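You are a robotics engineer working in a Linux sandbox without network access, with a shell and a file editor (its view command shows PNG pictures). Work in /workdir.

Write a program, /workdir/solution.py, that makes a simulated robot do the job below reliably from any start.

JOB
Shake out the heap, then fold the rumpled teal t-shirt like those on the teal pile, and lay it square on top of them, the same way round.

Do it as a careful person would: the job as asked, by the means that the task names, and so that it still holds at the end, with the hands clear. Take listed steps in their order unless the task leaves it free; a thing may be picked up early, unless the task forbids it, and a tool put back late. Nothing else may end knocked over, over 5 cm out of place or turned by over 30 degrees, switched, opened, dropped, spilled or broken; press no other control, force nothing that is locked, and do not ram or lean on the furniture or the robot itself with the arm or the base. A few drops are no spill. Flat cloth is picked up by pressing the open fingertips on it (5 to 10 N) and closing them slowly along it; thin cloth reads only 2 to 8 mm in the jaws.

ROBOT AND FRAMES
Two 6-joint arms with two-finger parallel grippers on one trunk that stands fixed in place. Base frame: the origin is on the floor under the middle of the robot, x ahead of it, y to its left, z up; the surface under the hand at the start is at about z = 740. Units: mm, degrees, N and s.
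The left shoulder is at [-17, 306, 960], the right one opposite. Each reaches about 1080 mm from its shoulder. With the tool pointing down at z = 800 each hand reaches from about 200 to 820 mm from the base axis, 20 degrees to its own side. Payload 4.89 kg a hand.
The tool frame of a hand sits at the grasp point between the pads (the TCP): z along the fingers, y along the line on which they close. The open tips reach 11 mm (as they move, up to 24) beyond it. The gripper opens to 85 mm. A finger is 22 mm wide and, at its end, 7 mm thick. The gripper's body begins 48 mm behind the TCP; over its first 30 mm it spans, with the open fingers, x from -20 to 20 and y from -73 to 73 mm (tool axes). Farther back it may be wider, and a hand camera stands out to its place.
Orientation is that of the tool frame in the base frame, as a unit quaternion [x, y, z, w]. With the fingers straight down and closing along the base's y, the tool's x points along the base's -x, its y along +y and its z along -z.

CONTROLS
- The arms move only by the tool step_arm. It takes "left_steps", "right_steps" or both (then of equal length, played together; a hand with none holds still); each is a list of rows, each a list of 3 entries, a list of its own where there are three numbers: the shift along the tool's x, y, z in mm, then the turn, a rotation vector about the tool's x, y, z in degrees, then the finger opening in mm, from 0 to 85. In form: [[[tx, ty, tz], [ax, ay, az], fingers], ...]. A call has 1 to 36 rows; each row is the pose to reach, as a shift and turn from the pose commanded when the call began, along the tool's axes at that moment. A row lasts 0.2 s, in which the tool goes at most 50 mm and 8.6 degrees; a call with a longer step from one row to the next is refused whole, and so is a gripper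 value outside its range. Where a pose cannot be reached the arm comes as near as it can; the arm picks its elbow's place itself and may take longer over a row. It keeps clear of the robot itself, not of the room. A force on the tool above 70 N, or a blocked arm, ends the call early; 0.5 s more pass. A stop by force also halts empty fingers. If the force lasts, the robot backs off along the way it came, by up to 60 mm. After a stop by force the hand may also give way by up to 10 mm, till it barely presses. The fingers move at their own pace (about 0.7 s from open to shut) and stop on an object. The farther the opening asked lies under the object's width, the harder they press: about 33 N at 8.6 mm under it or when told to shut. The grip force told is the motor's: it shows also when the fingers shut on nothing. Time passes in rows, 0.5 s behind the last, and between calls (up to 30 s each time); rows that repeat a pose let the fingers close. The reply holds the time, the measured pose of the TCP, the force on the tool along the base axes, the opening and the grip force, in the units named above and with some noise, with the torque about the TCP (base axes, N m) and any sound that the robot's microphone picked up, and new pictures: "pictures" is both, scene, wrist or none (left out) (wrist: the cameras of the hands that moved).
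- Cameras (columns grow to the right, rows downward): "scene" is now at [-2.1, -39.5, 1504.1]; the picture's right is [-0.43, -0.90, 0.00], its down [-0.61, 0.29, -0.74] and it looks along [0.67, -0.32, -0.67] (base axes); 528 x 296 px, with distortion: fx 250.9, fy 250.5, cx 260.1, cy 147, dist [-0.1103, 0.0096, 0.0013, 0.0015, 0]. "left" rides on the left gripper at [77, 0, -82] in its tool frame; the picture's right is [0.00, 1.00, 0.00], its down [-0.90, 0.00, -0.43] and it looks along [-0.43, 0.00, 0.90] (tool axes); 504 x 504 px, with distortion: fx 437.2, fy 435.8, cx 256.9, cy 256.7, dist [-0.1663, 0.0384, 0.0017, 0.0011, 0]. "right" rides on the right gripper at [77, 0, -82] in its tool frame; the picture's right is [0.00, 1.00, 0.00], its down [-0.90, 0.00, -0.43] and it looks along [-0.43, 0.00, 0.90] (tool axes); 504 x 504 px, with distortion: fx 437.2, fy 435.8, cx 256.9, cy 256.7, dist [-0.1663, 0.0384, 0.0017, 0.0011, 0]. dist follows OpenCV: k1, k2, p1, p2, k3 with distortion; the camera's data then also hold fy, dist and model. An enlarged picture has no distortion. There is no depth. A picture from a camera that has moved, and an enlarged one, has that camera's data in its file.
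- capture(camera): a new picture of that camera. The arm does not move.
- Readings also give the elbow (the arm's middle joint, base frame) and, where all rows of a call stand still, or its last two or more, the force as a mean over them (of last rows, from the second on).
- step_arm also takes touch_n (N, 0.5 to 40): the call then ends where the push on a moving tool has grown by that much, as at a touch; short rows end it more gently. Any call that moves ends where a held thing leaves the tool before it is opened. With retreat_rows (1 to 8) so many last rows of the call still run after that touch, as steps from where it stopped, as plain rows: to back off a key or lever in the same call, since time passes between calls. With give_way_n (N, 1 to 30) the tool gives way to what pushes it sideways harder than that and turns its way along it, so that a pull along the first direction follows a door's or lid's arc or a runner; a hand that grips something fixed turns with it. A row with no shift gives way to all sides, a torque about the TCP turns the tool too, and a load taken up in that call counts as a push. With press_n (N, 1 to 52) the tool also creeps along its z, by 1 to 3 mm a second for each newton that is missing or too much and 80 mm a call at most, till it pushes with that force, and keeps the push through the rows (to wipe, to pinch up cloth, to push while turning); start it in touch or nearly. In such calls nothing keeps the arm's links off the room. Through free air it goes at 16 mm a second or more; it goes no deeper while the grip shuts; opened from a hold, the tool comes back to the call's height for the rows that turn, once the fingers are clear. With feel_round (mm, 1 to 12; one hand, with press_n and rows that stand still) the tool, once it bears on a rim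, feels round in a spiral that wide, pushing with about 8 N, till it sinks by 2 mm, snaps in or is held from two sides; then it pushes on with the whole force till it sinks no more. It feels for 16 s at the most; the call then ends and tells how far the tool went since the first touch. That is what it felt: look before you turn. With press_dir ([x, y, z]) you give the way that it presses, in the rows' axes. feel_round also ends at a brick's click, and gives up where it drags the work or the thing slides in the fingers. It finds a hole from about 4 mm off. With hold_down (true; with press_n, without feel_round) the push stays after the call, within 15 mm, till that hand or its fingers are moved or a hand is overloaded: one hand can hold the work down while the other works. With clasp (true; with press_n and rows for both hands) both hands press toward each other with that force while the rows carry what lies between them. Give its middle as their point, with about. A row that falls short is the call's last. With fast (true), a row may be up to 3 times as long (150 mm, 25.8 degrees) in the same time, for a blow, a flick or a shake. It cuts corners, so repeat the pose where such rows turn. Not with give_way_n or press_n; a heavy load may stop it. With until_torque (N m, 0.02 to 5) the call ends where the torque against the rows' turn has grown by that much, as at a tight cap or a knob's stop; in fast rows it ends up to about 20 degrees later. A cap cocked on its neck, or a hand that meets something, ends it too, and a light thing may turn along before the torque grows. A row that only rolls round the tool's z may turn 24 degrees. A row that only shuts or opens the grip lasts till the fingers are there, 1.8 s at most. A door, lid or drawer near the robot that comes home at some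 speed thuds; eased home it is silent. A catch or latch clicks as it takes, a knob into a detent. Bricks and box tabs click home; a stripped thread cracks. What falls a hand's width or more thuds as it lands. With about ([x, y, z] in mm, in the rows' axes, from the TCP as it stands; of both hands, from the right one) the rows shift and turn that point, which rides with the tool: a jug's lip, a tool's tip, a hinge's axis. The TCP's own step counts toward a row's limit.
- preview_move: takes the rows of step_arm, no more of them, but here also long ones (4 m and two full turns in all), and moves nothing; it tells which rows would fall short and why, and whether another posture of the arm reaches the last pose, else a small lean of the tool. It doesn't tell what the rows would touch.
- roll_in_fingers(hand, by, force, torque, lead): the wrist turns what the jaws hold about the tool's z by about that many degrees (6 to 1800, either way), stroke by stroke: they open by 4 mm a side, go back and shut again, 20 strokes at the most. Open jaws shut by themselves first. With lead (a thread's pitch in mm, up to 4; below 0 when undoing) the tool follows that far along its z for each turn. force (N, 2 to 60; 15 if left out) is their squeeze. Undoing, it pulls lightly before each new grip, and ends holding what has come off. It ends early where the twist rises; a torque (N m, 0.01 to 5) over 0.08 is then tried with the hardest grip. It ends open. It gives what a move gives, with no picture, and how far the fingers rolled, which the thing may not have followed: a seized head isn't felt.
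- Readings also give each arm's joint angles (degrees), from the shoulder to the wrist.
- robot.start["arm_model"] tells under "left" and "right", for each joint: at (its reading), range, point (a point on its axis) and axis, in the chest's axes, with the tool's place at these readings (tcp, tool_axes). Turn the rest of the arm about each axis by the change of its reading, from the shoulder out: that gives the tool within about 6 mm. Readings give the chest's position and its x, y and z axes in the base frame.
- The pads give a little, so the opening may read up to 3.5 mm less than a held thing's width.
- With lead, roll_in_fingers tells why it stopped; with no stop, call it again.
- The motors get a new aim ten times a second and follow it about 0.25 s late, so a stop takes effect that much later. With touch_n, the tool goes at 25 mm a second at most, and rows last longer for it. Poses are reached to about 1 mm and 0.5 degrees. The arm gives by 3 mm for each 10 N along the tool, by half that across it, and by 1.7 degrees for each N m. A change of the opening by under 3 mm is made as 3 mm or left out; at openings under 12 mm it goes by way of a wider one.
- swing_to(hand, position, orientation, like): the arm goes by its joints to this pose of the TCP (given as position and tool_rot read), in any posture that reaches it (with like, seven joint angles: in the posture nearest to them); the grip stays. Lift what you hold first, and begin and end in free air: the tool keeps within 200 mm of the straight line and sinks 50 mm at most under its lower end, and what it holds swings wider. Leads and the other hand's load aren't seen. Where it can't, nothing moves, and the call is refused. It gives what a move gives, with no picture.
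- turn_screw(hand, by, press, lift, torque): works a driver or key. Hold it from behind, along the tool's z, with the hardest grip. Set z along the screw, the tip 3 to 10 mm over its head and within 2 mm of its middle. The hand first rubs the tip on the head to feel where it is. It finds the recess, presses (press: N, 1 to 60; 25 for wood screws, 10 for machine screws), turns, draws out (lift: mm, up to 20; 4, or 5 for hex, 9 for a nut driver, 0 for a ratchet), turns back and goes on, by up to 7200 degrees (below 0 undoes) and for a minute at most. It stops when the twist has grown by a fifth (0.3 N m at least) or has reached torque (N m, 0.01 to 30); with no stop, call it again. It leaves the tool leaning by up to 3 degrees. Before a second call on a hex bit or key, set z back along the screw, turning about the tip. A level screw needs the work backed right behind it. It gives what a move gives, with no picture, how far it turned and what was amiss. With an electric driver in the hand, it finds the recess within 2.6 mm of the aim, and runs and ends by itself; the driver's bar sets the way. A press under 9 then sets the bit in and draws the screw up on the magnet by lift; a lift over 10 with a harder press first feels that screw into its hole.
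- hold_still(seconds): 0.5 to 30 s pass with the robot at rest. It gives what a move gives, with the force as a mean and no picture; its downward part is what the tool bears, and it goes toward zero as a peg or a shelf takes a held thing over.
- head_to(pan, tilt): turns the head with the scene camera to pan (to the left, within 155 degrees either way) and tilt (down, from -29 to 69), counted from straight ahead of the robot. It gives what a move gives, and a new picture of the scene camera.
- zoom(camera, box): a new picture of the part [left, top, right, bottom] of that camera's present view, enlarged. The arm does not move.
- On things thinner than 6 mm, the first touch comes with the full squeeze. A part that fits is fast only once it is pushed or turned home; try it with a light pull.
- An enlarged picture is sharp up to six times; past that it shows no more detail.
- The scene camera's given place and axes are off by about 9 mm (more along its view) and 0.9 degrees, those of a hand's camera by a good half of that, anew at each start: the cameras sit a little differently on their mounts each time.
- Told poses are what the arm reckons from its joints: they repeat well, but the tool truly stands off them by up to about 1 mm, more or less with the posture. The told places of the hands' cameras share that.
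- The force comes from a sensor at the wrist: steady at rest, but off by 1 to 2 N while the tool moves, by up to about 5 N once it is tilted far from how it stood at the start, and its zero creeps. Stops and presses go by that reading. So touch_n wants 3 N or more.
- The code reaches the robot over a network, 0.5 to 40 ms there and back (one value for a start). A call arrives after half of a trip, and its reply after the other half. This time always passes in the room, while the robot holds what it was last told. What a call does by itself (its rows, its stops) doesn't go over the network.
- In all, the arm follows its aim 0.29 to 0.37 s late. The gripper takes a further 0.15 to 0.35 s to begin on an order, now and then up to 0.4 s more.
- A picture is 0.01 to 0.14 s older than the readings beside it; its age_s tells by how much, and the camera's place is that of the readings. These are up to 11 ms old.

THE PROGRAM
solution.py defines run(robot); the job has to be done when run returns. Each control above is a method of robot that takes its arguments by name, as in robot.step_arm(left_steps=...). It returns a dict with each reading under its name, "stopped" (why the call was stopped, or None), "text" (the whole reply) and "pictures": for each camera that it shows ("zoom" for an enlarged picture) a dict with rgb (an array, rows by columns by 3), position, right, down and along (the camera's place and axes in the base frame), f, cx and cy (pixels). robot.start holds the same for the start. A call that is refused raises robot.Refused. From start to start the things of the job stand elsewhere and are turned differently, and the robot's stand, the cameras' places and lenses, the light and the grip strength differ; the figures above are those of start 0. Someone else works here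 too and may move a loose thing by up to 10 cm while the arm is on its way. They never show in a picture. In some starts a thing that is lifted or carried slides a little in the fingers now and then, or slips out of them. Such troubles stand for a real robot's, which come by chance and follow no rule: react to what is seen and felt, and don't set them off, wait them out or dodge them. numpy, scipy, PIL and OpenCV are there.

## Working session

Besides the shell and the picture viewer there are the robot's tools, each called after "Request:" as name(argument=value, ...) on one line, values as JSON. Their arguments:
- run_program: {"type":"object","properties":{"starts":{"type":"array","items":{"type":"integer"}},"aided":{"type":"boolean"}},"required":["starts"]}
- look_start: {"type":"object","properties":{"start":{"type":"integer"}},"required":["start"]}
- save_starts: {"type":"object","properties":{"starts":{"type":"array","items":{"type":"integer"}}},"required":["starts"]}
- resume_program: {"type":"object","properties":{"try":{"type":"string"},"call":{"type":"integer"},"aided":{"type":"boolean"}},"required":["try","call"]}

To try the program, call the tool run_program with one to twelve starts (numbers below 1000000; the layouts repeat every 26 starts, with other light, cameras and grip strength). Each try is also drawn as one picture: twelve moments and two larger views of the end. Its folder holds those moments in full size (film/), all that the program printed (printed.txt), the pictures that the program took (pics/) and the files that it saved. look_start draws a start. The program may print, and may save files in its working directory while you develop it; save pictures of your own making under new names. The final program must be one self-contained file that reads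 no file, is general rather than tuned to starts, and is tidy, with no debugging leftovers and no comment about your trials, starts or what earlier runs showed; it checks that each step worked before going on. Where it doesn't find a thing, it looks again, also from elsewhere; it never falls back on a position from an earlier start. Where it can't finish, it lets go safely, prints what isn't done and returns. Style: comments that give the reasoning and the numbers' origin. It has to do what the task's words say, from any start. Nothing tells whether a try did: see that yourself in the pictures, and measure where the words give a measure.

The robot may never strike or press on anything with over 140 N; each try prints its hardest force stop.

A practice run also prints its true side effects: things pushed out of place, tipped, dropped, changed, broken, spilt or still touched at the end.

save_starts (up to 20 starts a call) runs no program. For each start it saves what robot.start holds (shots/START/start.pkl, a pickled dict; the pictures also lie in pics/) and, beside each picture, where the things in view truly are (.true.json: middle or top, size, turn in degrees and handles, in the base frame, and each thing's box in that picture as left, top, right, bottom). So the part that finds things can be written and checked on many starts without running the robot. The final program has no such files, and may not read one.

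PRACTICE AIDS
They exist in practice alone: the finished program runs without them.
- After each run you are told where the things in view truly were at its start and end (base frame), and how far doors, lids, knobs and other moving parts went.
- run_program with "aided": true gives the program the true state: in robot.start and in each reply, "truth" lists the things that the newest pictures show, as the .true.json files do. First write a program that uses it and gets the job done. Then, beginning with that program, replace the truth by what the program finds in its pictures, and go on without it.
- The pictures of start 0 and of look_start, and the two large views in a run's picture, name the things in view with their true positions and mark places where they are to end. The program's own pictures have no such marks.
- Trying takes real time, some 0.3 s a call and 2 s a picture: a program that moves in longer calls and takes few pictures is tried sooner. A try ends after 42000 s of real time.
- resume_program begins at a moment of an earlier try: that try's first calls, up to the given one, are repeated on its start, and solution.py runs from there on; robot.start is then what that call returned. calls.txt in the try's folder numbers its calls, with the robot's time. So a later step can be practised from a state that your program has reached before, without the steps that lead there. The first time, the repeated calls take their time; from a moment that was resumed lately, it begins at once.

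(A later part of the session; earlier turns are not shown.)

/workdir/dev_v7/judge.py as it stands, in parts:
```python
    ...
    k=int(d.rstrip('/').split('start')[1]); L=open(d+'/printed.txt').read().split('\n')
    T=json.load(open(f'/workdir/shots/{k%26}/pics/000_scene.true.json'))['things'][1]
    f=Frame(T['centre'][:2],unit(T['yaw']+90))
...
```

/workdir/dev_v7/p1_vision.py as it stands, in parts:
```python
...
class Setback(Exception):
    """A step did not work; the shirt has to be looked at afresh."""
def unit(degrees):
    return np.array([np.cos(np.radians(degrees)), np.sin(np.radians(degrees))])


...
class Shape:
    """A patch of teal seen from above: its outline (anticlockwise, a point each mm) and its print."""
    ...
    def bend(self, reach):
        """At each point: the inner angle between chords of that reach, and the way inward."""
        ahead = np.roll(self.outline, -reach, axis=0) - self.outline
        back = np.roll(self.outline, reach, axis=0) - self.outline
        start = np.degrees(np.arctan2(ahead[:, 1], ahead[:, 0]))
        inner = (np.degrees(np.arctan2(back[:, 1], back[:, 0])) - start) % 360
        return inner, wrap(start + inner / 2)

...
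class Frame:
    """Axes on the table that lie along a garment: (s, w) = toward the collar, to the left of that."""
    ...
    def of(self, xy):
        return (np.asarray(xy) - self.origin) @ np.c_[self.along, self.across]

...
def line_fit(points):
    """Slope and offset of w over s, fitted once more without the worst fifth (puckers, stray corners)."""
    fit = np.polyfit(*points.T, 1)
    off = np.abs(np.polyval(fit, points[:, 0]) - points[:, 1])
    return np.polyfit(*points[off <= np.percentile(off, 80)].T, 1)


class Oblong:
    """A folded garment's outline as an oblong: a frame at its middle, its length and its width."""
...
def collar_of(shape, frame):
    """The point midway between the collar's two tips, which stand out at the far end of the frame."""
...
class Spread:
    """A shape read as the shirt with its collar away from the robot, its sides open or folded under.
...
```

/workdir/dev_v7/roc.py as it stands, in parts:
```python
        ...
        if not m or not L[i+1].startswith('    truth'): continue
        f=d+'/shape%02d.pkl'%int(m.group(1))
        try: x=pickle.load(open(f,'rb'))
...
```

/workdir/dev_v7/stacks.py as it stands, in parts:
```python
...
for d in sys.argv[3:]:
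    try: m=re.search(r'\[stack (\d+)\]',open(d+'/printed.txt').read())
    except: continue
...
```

View /workdir/view/b.png

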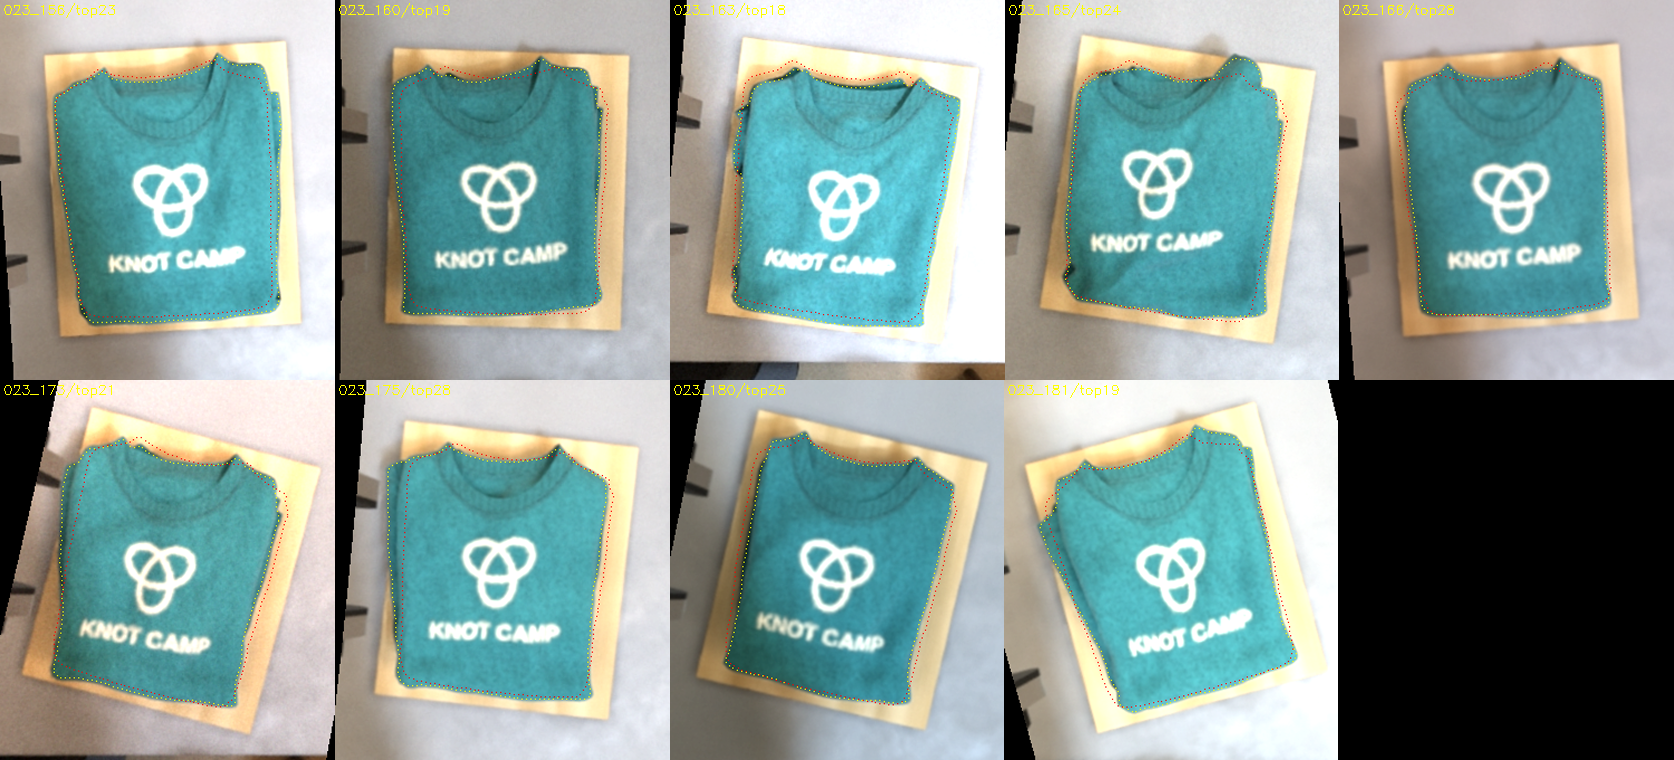

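```bash
cd /workdir && cat dev/p9_grid.py dev/fk.py dev/mock.py | cut -c1-220; grep -rhi "preview\|short" runs/00[4-8]*/printed.txt runs/01[2789]*/printed.txt | cut -c1-330 | sort | uniq -c | sort -rn | head -12
```

```text
def run(robot):
    for t in robot.start['truth']:
        if t['name'] == 'teal t-shirt':
            k = int(np.argmin(np.linalg.norm(np.array(HEAPS) - t['centre'][:2], axis=1)))
    yaw, toe, z = [(a, b, c) for a in (-22, 0, 22) for b in (0, 5) for c in (810, 875)][k]
    print('yaw', yaw, 'toe', toe, 'z', z)
    job = Job(robot); arms = job.arms
    job.stand_clear()
    def pair(c, spread, lean, z):
        f = Frame(c, unit(yaw))
        return {h: reaching(h, Pose([*f.at(0, SIDE[h] * spread), z], yaw - 90 * SIDE[h], -SIDE[h] * toe * f.across - lean * f.along, 30)) for h in HANDS}
    arms.move(pair((480, -330), 70, 0, 950))
    def ok(stages):
        call = {}
        for h in HANDS:
            back, tcp = arms.pose[h].rot().inv(), arms.pose[h].tcp()
            call[h + '_steps'] = [[back.apply(q[h].tcp() - tcp).tolist(), (back * q[h].rot()).as_rotvec(degrees=True).tolist(), 30.0] for q in stages]
        return 'every row is in reach' in robot.preview_move(**call)['text']
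    xs = (220, 240, 260, 280, 300, 320, 340)
    print('y\\x', xs)
    for y in (-420, -380, -340, -300, -260):
        row = []
        for x in xs:
            for lean in range(0, 45, 4):
                if ok([pair(np.array((x, y)) + 120 * unit(yaw), 54, lean, z + 40), pair((x, y), 54, lean, z)]): break
            row.append(lean)
        print(y, row)
    for _ in range(40): print(' ' * 100)
import pickle, numpy as np, itertools
from scipy.spatial.transform import Rotation as Rot
M = pickle.load(open('/workdir/shots/0/start.pkl','rb'))['arm_model']
def fk(hand, q):
    m = M[hand]; P = [np.array(p, float) for p in m['point']] + [np.array(m['tcp'], float)]
    A = [np.array(a, float) for a in m['axis']]
    for i in range(7):
        if not A[i].any(): continue
        R = Rot.from_rotvec(A[i] / np.linalg.norm(A[i]) * (q[i] - m['at'][i]), degrees=True)
        for j in range(i + 1, 8):
            P[j] = P[i] + R.apply(P[j] - P[i])
            if j < 7: A[j] = R.apply(A[j])
    return np.array([P[i] for i in (0, 1, 3, 4, 5, 6, 7)]) + [0, 0, 960]
def seg(a, b, c, d):
    t = np.linspace(0, 1, 60)[:, None]
    return np.linalg.norm((a + t * (b - a))[:, None] - (c + t * (d - c))[None], axis=2).min()
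N = ['sh', 'upper', 'fore', 'w1', 'w2', 'hand']
if __name__ == '__main__':
    np.set_printoptions(precision=0, suppress=True)
    for L, R in (([61.6, 38.8, 0.0, 83.0, 122.3, 89.1, -33.9], [-19.5, -26.7, 0.0, 155.0, 119.6, 94.6, -103.5]),
                 ([61.8, 37.7, 0.0, 82.2, 120.2, 89.5, -33.9], [-19.5, -26.4, 0.0, 154.5, 118.8, 94.6, -103.4]),
                 ([61.1, 46.9, 0.0, 68.4, 116.1, 90.0, -10.8], [-29.6, -18.3, 0.0, 153.6, 135.3, 90.0, -137.9]),
                 ([61.6, 45.8, 0.0, 67.4, 113.7, 89.7, -10.4], [-31.2, -27.2, 0.0, 150.7, 123.5, 90.0, -138.9]),
                 ([62.6, 47.2, 0.0, 68.3, 117.9, 89.6, -10.3], [-35.9, -23.2, 0.0, 155.3, 130.2, 90.8, -142.8]),
                 ([62.8, 47.0, 0.0, 69.0, 117.7, 89.7, -10.0], [-35.5, -20.3, 0.0, 155.6, 135.2, 90.0, -142.4])):
        a, b = fk('left', L), fk('right', R)
        print(a.tolist() and np.round(a).astype(int).tolist()); print(np.round(b).astype(int).tolist())
        d = sorted((seg(a[i], a[i + 1], b[j], b[j + 1]), 'L' + N[i], 'R' + N[j]) for i in range(6) for j in range(6))
        print('   ', [(int(x), p, q) for x, p, q in d[:14]])
"""Kinematic stand-in for the robot with a scripted flat shirt: only to catch coding errors."""
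import sys,os,pickle,json,numpy as np,cv2,importlib.util
from scipy.spatial.transform import Rotation as Rot
sp=importlib.util.spec_from_file_location('sol',sys.argv[1]); S=importlib.util.module_from_spec(sp); sp.loader.exec_module(S)
class Refused(Exception): pass
half=[(0,160),(255,160),(250,205),(325,240),(385,130),(408,60),(428,50)]
FLAT=np.array(half+[(s,-w) for s,w in half[::-1]],float)
HEAP=np.array([(36,-123),(101,-70),(85,-50),(100,-20),(110,20),(90,55),(42,77),(-60,106),(-72,75),(-95,64),(-85,40),(-100,10),(-72,-30),(-55,-80),(-27,-98),(5,-92)],float)
class Robot:
    Refused=Refused
    def __init__(s,k):
        s.start=pickle.load(open(f'/workdir/shots/{k}/start.pkl','rb')); s.t=0; s.n=0
        T=json.load(open(f'/workdir/shots/{k}/pics/000_scene.true.json'))['things']
        s.start['truth']=T; s.pile=T[1]; c=np.array(T[0]['centre'][:2]); th=S.bearing(np.array(T[0]['neck'][:2])-c)+22
        s.poly=c+HEAP@Rot.from_euler('z',th,degrees=True).as_matrix()[:2,:2].T
        s.p={h:np.array(s.start[h+'_position']) for h in S.HANDS}; s.r={h:Rot.from_quat(s.start[h+'_tool_rot']) for h in S.HANDS}; s.j={h:85 for h in S.HANDS}
        s.stage=0; s.empty=set()
        s.fing={h:s.start['pictures'][h]['rgb'] for h in S.HANDS}
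    def render(s,c,hand=None):
        H,W=(504,504) if hand else (296,528)
        im=np.full((H,W,3),(135,130,132),np.uint8); cam=S.Camera(dict(c,rgb=im))
        def fill(P,z,col):
            P=np.concatenate([np.linspace(a,b,30) for a,b in zip(P,np.roll(P,-1,0))]); u,v=cam.pixels(np.c_[P,np.full(len(P),z)]); ok=u!=-9
            if ok.sum()>3: cv2.fillPoly(im,[(np.c_[u,v][ok]*16).astype(np.int32)],col,cv2.LINE_AA,4)
        if s.poly is not None: fill(s.poly,743,(40,105,110))
        if s.poly is not None and s.stage>1: fill(np.array([(560,s.y-55),(585,s.y-55),(585,s.y+55),(560,s.y+55)]),743,(200,195,170))
        f=S.Frame(s.pile['centre'][:2],S.unit(s.pile['yaw']+90))
        fill(np.array([f.at(*q) for q in [(-114,-94),(88,-94),(114,-50),(114,50),(88,94),(-114,94)]]),788,(40,105,110))
        for q in ([(-62,-55),(-50,-55),(-50,55),(-62,55)],[(-35,-10),(15,-25),(15,25),(-35,10)]): fill(np.array([f.at(*x) for x in q]),788,(200,195,170))
        if hand:
            for x in ([(60,335),(88,335),(100,385),(50,503),(0,503),(0,420)],[(454,335),(426,335),(414,385),(464,503),(503,503),(503,420)]): cv2.fillPoly(im,[np.array(x)],(20,20,20))
        return dict(c,rgb=im)
    def hcam(s,h):
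        r=s.r[h]; return s.render(dict(position=s.p[h]+r.apply([77,0,-82]),right=r.apply([0,1,0]),down=r.apply([-.903,0,-.43]),along=r.apply([-.43,0,.903]),f=437.2,fy=435.8,cx=256.9,cy=256.7,dist=[-.1663,.0384,.0017,.001
    def rep(s,pics={}):
        d=dict(t=s.t,stopped=None,text='',pictures=pics)
        for h in S.HANDS: d.update({h+'_position':s.p[h].tolist(),h+'_tool_rot':s.r[h].as_quat().tolist(),h+'_opening':max(0 if h in s.empty else 4,s.j[h]),h+'_ft_force':[0,0,0],h+'_grasp_force':30})
        return d
    def head_to(s,pan,tilt): return s.rep()
    def hold_still(s,seconds): return s.rep()
    def preview_move(s,**k): return dict(text='every row is in reach',stopped=None)
    def capture(s,camera): return s.rep({camera:s.hcam(camera) if camera!='scene' else s.zoom('scene',[0,0,528,296])['pictures']['zoom']})
    def zoom(s,camera,box):
        k=528/(box[2]-box[0])*.95
        return s.rep({'zoom':s.render(dict(position=[-4,0,1492],right=[0,-1,0],down=[-.766,0,-.643],along=[.643,0,-.766],f=251*k,cx=264+(260-(box[0]+box[2])/2)*k,cy=148+(147-(box[1]+box[3])/2)*k))})
    def release(s):
        s.stage+=1; y=(s.p['left'][1]+s.p['right'][1])/2
        if s.stage==1: s.poly=np.array([(465,y+160),(465,y-160),(690,y-160),(700,y-205),(745,y-255),(750,y-160),(750,y+160),(745,y+255),(700,y+205),(690,y+160)])
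        if s.stage==2: s.y=y; s.poly=np.c_[283+FLAT[:,0],y+FLAT[:,1]]
        if s.stage in (3,4):
            if y>s.y: s.poly[:,1]=np.minimum(s.poly[:,1],s.y+94)
            else: s.poly[:,1]=np.maximum(s.poly[:,1],s.y-94)
        if s.stage==5: s.poly=None
        if s.stage==6: s.poly=np.array([(400,y-90),(630,y-90),(650,y-53),(630,y),(650,y+53),(630,y+90),(400,y+90)])
        if s.stage==7: s.stage=1; s.release()
    def step_arm(s,pictures=None,fast=False,touch_n=None,press_n=None,**k):
        rel=False; st=None
        for h in S.HANDS:
            rows=k.get(h+'_steps')
            if not rows: continue
            assert len(rows)<=36; json.dumps(rows)
            if touch_n and len(rows)>3: rows=rows[:len(rows)*2//3]; st='force changed by as much as was asked'
            p0,r0=s.p[h],s.r[h]
            if len(rows)==9 and rows[0][2]==30 and rows[-1][2]==0: s.empty.add(h)
            if press_n: s.empty=set()
            for t,a,j in rows:
                p,r=p0+r0.apply(t),r0*Rot.from_rotvec(a,degrees=True); m=3 if fast else 1
                assert np.linalg.norm(p-s.p[h])<=50*m and np.degrees((s.r[h].inv()*r).magnitude())<=8.6*m and 0<=j<=85,(h,np.linalg.norm(p-s.p[h]),np.degrees((s.r[h].inv()*r).magnitude()))
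                rel|=s.j[h]==0 and j>0; s.p[h],s.r[h],s.j[h]=p,r,j
                z=r.apply([0,0,1]); lean=np.degrees(np.arccos(np.clip(-z[2],-1,1)))*S.unit(S.bearing(z)); P=S.Pose(p+24*z,0,lean)
                e=S.wrist_point(h,P)
                if np.linalg.norm(e-S.SHOULDER[h])>815 or e[1]>528 or np.hypot(*(p-242*z-S.SHOULDER[h])[:2])<245: print('   MOCK reach/wall',h,p.round(),np.linalg.norm(e-S.SHOULDER[h]).round(),e.round())
            n=len(rows)
        s.t+=.2*n+.5
        if rel and not s.empty: s.release()
        r=s.rep({h:s.hcam(h) for h in S.HANDS if pictures and k.get(h+'_steps')}); r['stopped']=st
        return r
os.makedirs('/tmp/mock',exist_ok=True); os.chdir('/tmp/mock')
for k in sys.argv[2:]:
    sp.loader.exec_module(S); S.run(Robot(int(k)))
      1 short right [ 720. -500. 1250.] [753.6, -494.4, 1022.1]
      1 short right [ 560.  -30. 1230.] [560.4, -26.7, 1225.3]
      1 short left [ 695. -299.  775.] [658.5, -223.5, 999.5]
      1 short left [ 680. -150. 1250.] [687.6, -198.9, 996.0]
      1 pile 540 -370 810 p35 | left hand would fall short: row 1 (row 1: joint 3 at its end (1 is at the shoulder); short by 6.0 mm and 1.0 degrees; another posture of the arm reaches the last pose)
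      1 pile 540 -370 1030 p35 | left hand would fall short: row 1, 2 (row 1: joint 3 at its end (1 is at the shoulder); short by 68.0 mm and 11.0 degrees; no clear posture reaches the last pose from here; it does with the tool turned by [-14.0, -20.0, 17.0] degrees about the base axes)
      1 pile 540 -370 1030 p20 | left hand would fall short: row 1, 2 (row 1: joint 3 at its end (1 is at the shoulder); short by 45.0 mm and 4.0 degrees; another posture of the arm reaches the last pose)
      1 pile 300 -370 810 p0 | left hand would fall short: row 2 (row 2: the arm would meet the other arm; short by 119.0 mm and 0.0 degrees; another posture of the arm reaches the last pose) right hand would fall short: row 2 (row 2: the arm would meet the other arm; short by 90.0 mm and 0.0 degrees; another posture of the arm reaches 
      1 pile 300 -270 810 p0 | right hand would fall short: row 2 (row 2: the arm would meet the robot's body; short by 18.0 mm and 0.0 degrees; no clear posture reaches the last pose from here; it does with the tool turned by [0.0, -14.0, -4.0] degrees about the base axes)
      1 pile 265 -330 810 p0 | left hand would fall short: row 1, 2 (row 1: the arm would meet the other arm; short by 13.0 mm and 0.0 degrees; another posture of the arm reaches the last pose) right hand would fall short: row 1, 2 (row 1: the arm would meet the robot's body; short by 9.0 mm and 0.0 degrees; no clear posture reaches the
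      1 leftside Lfar | right hand would fall short: row 1 (row 1: the arm would meet the other arm; short by 8.0 mm and 2.0 degrees; no clear posture reaches the last pose from here; it does with the tool turned by [11.0, -11.0, 0.0] degrees about the base axes)
      1 (340, -240) 38 0 left hand would fall short: row 2 (row 2: the arm would meet the other arm; short by 6.0 mm and 1.0 degrees; another posture of the arm reaches the last pose)
```

```bash
cd /workdir && python3 - <<'EOF'
import re,cv2,numpy as np,glob
for part,ks in (('a',(156,160,163,164,165,166)),('b',(168,173,175,179,180,181))):
    rows=[]
    for k in ks:
        d=f'runs/023_start{k}'; L=open(d+'/printed.txt').read().split('\n'); on=False; ims=[]; last=''
        for l in L:
            if l.startswith('>> take_off_pile'): on=True
            m=re.match(r'>> (shake_out|draw_out|shake_by_collar|lay_out|fold_side|take_off_pile|find_shirt)',l)
            if m: last=m.group(1)
            m=re.match(r'\[survey (\d+)\]',l)
            if on and m:
                im=cv2.imread(d+'/top%02d.png'%int(m.group(1))); im=cv2.resize(im,(200,186),interpolation=cv2.INTER_AREA)
                cv2.putText(im,f'{k}/{m.group(1)} {last[:12]}',(3,12),0,.42,(0,255,255),1); ims.append(im)
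        ims=(ims+[np.zeros((186,200,3),np.uint8)]*10)[:10]; rows.append(np.hstack(ims))
    cv2.imwrite(f'view/{part}.png',np.vstack(rows))
EOF
```

```text
(no output)
```

View /workdir/view/a.png

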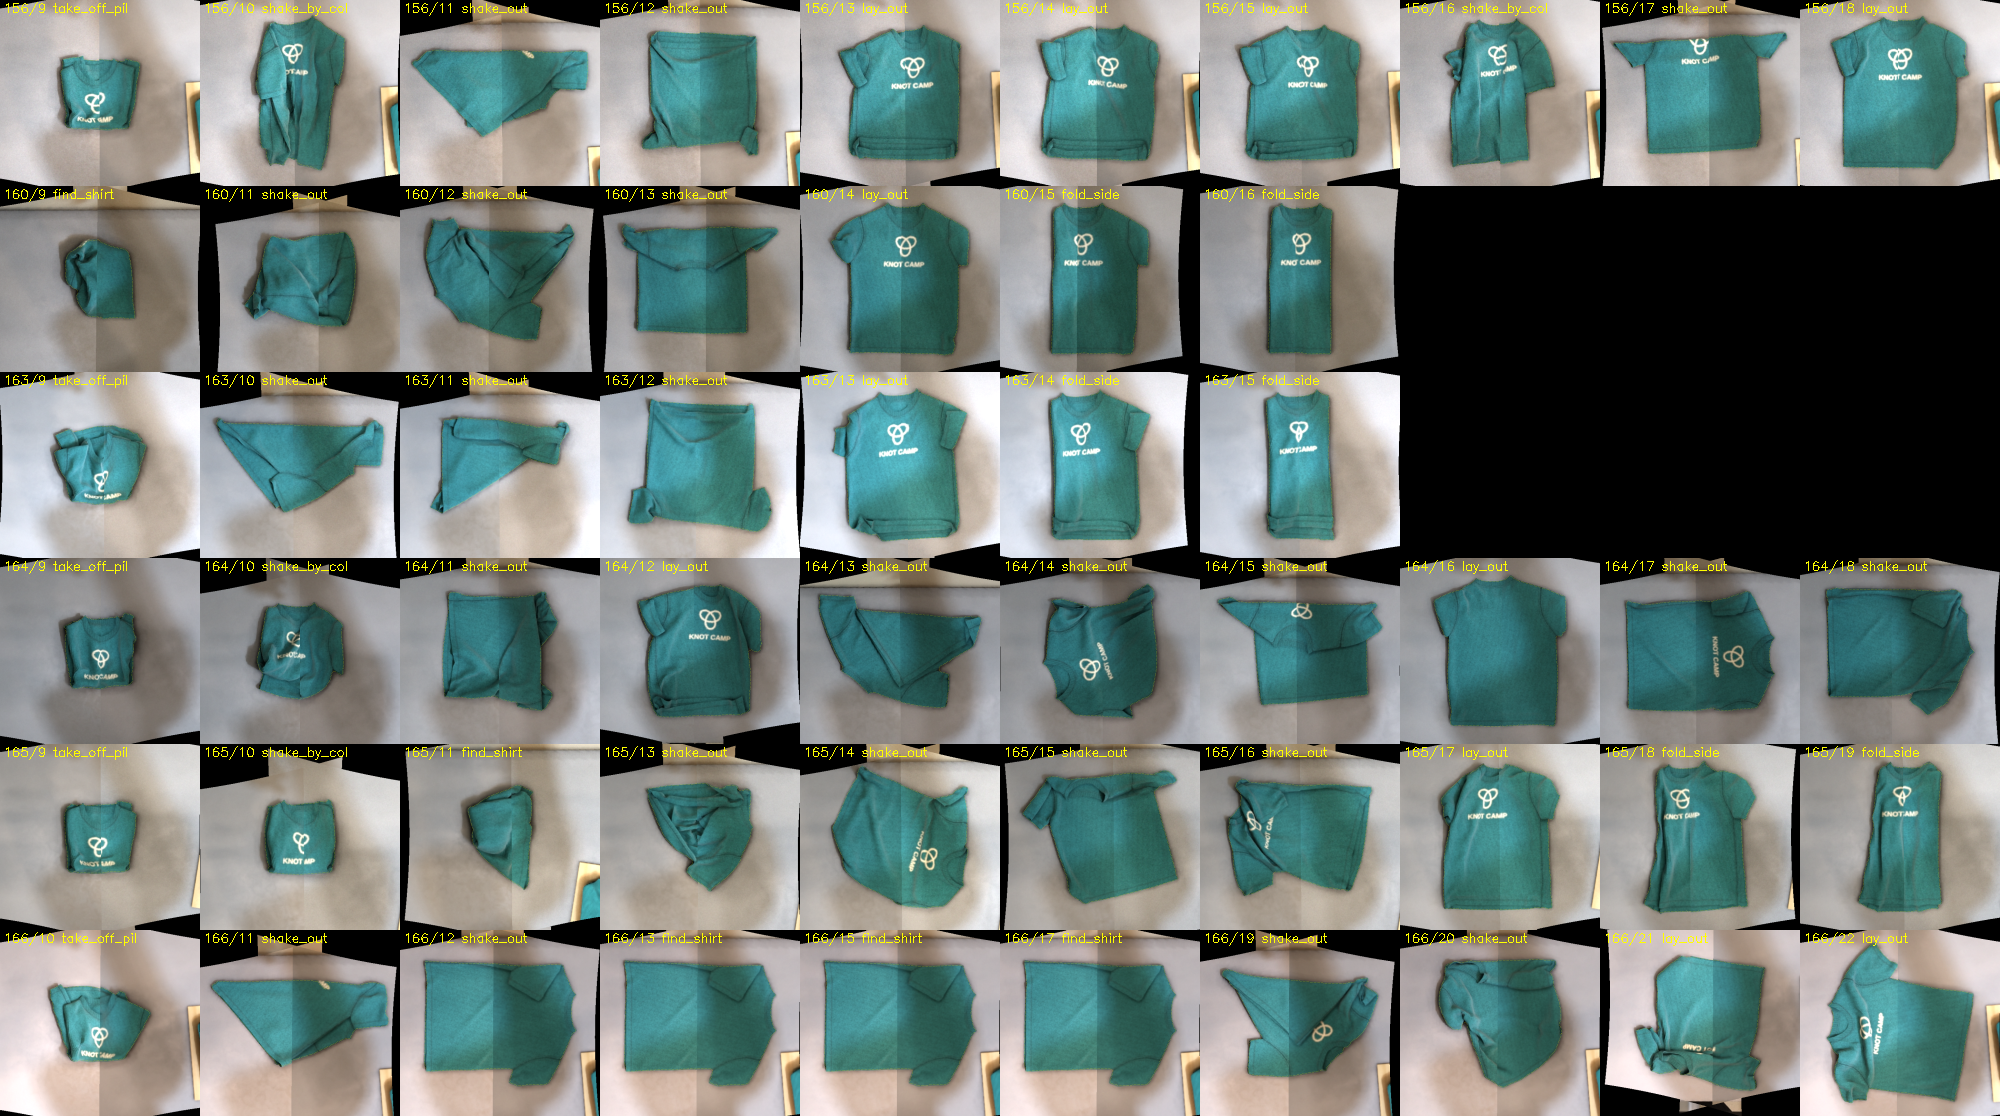

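View /workdir/view/b.png

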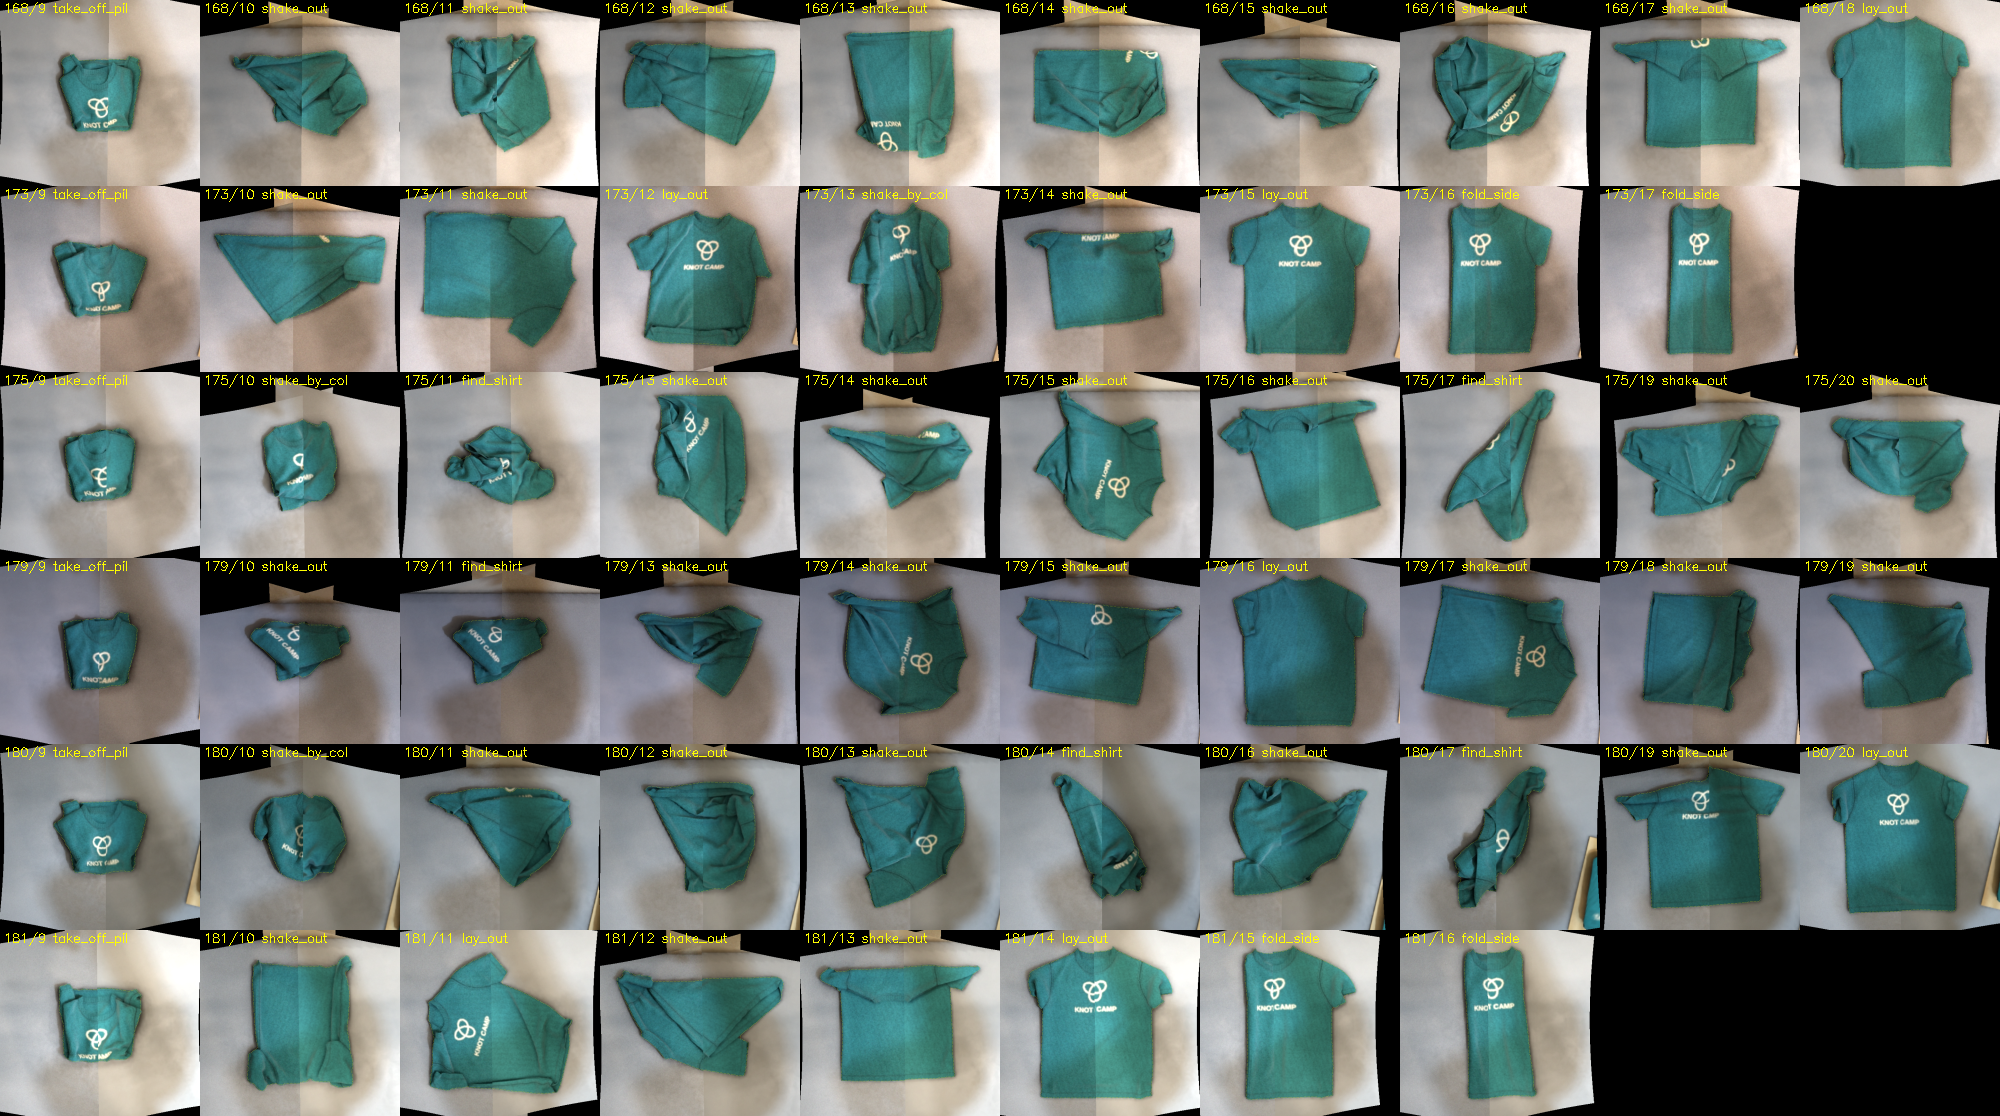

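```bash
cd /workdir && cat > dev/seq.sh <<'EOF'
for d in "$@"; do echo "${d#runs/}: $(grep -E '^>> (shake_out|draw_out|shake_by_collar|lay_out|fold_side|put_on_pile|take_off_pile|square_up|smooth)|^Setback|^inspect|^RESULT|^FAULT|^REFOLD|^Traceback' $d/printed.txt | sed -E 's/^>> //; s/ t [0-9.]+//; s/shake_out/S/; s/lay_out/L/; s/fold_side -?1/F/; s/put_on_pile/P/; s/take_off_pile/OFF/; s/shake_by_collar/C/; s/draw_out/D/; s/square_up/sq/; s/inspect None/ok/; s/^FAULT.*/FAULT/; s/Traceback.*/CAP/; s/; the commanded.*//; s/^Setback[^:]*: (.*)/[\1]/' | tr '\n' ' ')"; done
EOF
sh dev/seq.sh $(grep -l 'shake_by_collar' runs/01*/printed.txt | xargs -n1 dirname); python3 - <<'EOF'
import re,glob,numpy as np,pickle
exec(open('/workdir/dev/p1_vision.py').read())
def load(q):
    x=pickle.load(open(q,'rb')); return Shape(*x[:3],np.zeros(len(x[0]),bool))
X=[]
for d in sorted(glob.glob('/workdir/runs/02[123]_*')):
    L=[l for l in open(d+'/printed.txt').read().split('\n') if l.strip()]
    pw=[float(l.split(']')[1].split()[1]) for l in L if l.startswith('pile [')][0]
    a=Spread(load(d+'/shape04.pkl')); q=a.frame.of(a.shape.outline)
    f1=[q[np.abs(q[:,0]-s)<4,1].max() for s in (200,330,375)]
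    so=load(d+'/shape05.pkl'); ob=Oblong(so,np.array([1.,0])); q=ob.frame.of(so.outline)
    w=[np.ptp(q[np.abs(q[:,0]-s)<3,1]) for s in (-10,120,170)]
    X.append([int(d.split('/')[-1][:3]),pw,np.mean(f1),np.mean(w)])
X=np.array(X)
for r in (21,22,23):
    m=X[X[:,0]==r]; print(r,m.mean(0).round(1),m.std(0).round(1)); X[X[:,0]==r,1:]-=m.mean(0)[1:]
A=X[:,1:3]; c=np.linalg.lstsq(A,X[:,3],rcond=None)[0]; print(c,X[:,3].std(),(X[:,3]-A@c).std())
c=np.linalg.lstsq(A[:,1:],X[:,3],rcond=None)[0]; print(c,(X[:,3]-A[:,1:]@c).std())
EOF
```

```text
014_start49: S L F F C F F P FAULT [the left hand holds no cloth.] S S S L 
015_start77: S L F F C S S S S S D S [the heap has moved.] CAP 
016_start82: S L F F F C S L F F P ok RESULT None 
016_start83: S L F F REFOLD True C S L F F P ok RESULT None 
016_start85: S L F F P [an arm fell short.] [an arm fell short.] [an arm fell short.] [an arm fell short.] sq inspect the shirt lies off the edges of the pile OFF C S S S 
016_start93: S L F F REFOLD True C S S S L [an arm fell short.] L [an arm fell short.] L [an arm fell short.] S CAP 
016_start95: S L F F P ok OFF C F F F F C [the right hand holds no cloth.] CAP 
016_start96: S L F F REFOLD True C S S S S S D CAP 
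016_start98: S L F F REFOLD True C S L F F P ok RESULT None 
21 [ 21.  182.6  92.5 185.9] [0.  1.5 2.9 6.2]
22 [ 22.  182.9  83.6 170.8] [0.  1.9 2.2 3.8]
23 [ 23.  183.1  88.  177.3] [0.  1.5 3.4 5.9]
[-0.31777487  1.19926951] 5.3899071246700965 4.233103322457968
[1.15902609] 4.26432729743215
```

```bash
cd /workdir && python3 - <<'EOF'
import re,glob,numpy as np,pickle,json
exec(open('/workdir/dev/p1_vision.py').read())
np.set_printoptions(precision=1,suppress=True)
def load(q):
    x=pickle.load(open(q,'rb')); return Shape(*x[:3],np.zeros(len(x[0]),bool))
X=[]
for d in sorted(glob.glob('/workdir/runs/02[123]_*')):
    L=[l for l in open(d+'/printed.txt').read().split('\n') if l.strip()]
    pw=[float(l.split(']')[1].split()[1]) for l in L if l.startswith('pile [')][0]
    a=Spread(load(d+'/shape04.pkl')); q=a.frame.of(a.shape.outline)
    fit=line_fit(q[(q[:,1]>0)&(q[:,0]>30)&(q[:,0]<380)]); e=np.polyval(fit,[16,214,375])
    so=load(d+'/shape05.pkl'); ob=Oblong(so,np.array([1.,0])); q=ob.frame.of(so.outline)
    w=[np.ptp(q[np.abs(q[:,0]-s)<3,1]) for s in (-195,-10,160)]
    r=int(d.split('/')[-1][:3]); w2=pw/2-{21:2,22:5,23:3}[r]; fl={21:4,22:6,23:4}[r]
    X.append([r,*e,*(np.array(w)-w2-[fl,0,fl*0]-[0,fl/2,0])])
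X=np.array(X)
for j,n in enumerate(('hem','mid','shoulder')):
    print(n,'slope',np.polyfit(X[:,1+j],X[:,4+j],1)[0].round(2),'roll',[(X[X[:,0]==r,4+j]-X[X[:,0]==r,1+j]).mean().round(1) for r in (21,22,23)],'sd open',np.mean([X[X[:,0]==r,4+j].std() for r in (21,22,23)]).round(1),'closed',np.mean([(X[X[:,0]==r,4+j]-X[X[:,0]==r,1+j]).std() for r in (21,22,23)]).round(1),'edge',[X[X[:,0]==r,1+j].mean().round(1) for r in (21,22,23)])
out=[]
for d in sorted(glob.glob('/workdir/runs/01[456]_*')+glob.glob('/workdir/runs/02[123]_*')):
    k=int(d.split('start')[1]); T=json.load(open(f'/workdir/shots/{k%26}/pics/000_scene.true.json'))['things'][1]
    f=Frame(T['centre'][:2],unit(T['yaw']+90))
    for m in re.finditer(r'\[stack (\d+)\]',open(d+'/printed.txt').read()):
        sh=load(d+'/shape%02d.pkl'%int(m.group(1))); p=f.of(sh.outline); c=f.of(collar_of(sh,f))
        inner,_=sh.bend(7); tips=[]
        for sd in (1,-1):
            ok=np.nonzero((p[:,0]>c[0]-22)&(sd*(p[:,1]-c[1])>15)&(sd*(p[:,1]-c[1])<70))[0]
            if len(ok): i=ok[np.argmin(inner[ok])]; tips.append((p[i,1],inner[i]))
        if len(tips)==2: out.append((round(tips[0][0]-tips[1][0]),d.split('/')[-1].replace('start','')+'/'+m.group(1),int(max(t[1] for t in tips))))
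print(sorted(out))
EOF
```

```text
hem slope 1.09 roll [np.float64(11.0), np.float64(7.7), np.float64(8.2)] sd open 8.1 closed 5.9 edge [np.float64(90.2), np.float64(84.7), np.float64(84.4)]
mid slope 1.42 roll [np.float64(4.2), np.float64(-1.3), np.float64(0.3)] sd open 6.0 closed 4.9 edge [np.float64(90.8), np.float64(82.9), np.float64(86.2)]
shoulder slope 0.87 roll [np.float64(4.9), np.float64(2.5), np.float64(0.9)] sd open 6.1 closed 6.2 edge [np.float64(91.3), np.float64(81.5), np.float64(87.8)]
[(79, '023_160/8', 112), (81, '023_166/8', 123), (86, '015_63/15', 121), (86, '016_82/14', 142), (86, '022_133/8', 117), (89, '023_165/24', 164), (92, '016_78/9', 123), (93, '022_131/8', 109), (93, '022_146/8', 134), (94, '016_78/8', 125), (95, '022_144/8', 116), (97, '015_62/12', 106), (97, '023_175/8', 115), (98, '015_55/8', 121), (98, '015_61/8', 118), (98, '016_103/9', 114), (98, '016_85/9', 128), (99, '016_83/13', 119), (99, '016_85/8', 130), (99, '021_108/8', 112), (99, '023_163/8', 142), (99, '023_175/27', 116), (99, '023_175/28', 116), (100, '014_33/8', 116), (100, '016_103/8', 111), (100, '021_111/9', 119), (100, '022_141/8', 114), (100, '022_150/8', 113), (100, '023_179/8', 105), (101, '014_38/8', 114), (101, '015_60/8', 112), (101, '015_65/18', 130), (101, '016_95/8', 129), (101, '016_98/13', 112), (101, '021_111/8', 123), (101, '022_132/8', 111), (101, '022_135/8', 114), (101, '023_160/19', 121), (101, '023_165/8', 113), (101, '023_166/28', 115), (102, '014_42/8', 117), (102, '015_58/8', 120), (102, '016_97/8', 110), (102, '021_104/8', 110), (102, '021_104/9', 111), (102, '021_113/8', 115), (102, '021_121/8', 110), (102, '021_126/9', 114), (102, '022_148/8', 115), (102, '023_164/8', 112), (102, '023_166/9', 123), (102, '023_180/8', 118), (103, '014_30/8', 113),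 (103, '015_53/9', 117), (103, '015_54/9', 111), (103, '016_94/9', 117), (103, '016_97/9', 111), (103, '021_112/8', 118), (103, '021_112/9', 114), (103, '021_114/8', 123), (103, '021_116/8', 122), (103, '021_126/8', 119), (103, '021_129/9', 116), (103, '022_151/8', 121), (103, '022_151/9', 125), (103, '023_173/21', 116), (104, '014_43/8', 114), (104, '015_53/8', 117), (104, '015_54/8', 117), (104, '015_73/8', 118), (104, '021_117/8', 122), (104, '021_129/8', 117), (104, '023_156/23', 109), (104, '023_168/8', 125), (104, '023_173/20', 114), (104, '023_180/25', 113), (105, '015_66/9', 119), (105, '016_90/8', 117), (105, '016_94/8', 121), (105, '022_145/8', 124), (105, '023_156/8', 119), (105, '023_173/8', 117), (105, '023_181/19', 113), (105, '023_181/8', 131), (106, '021_123/8', 119), (114, '023_163/18', 130)]
```

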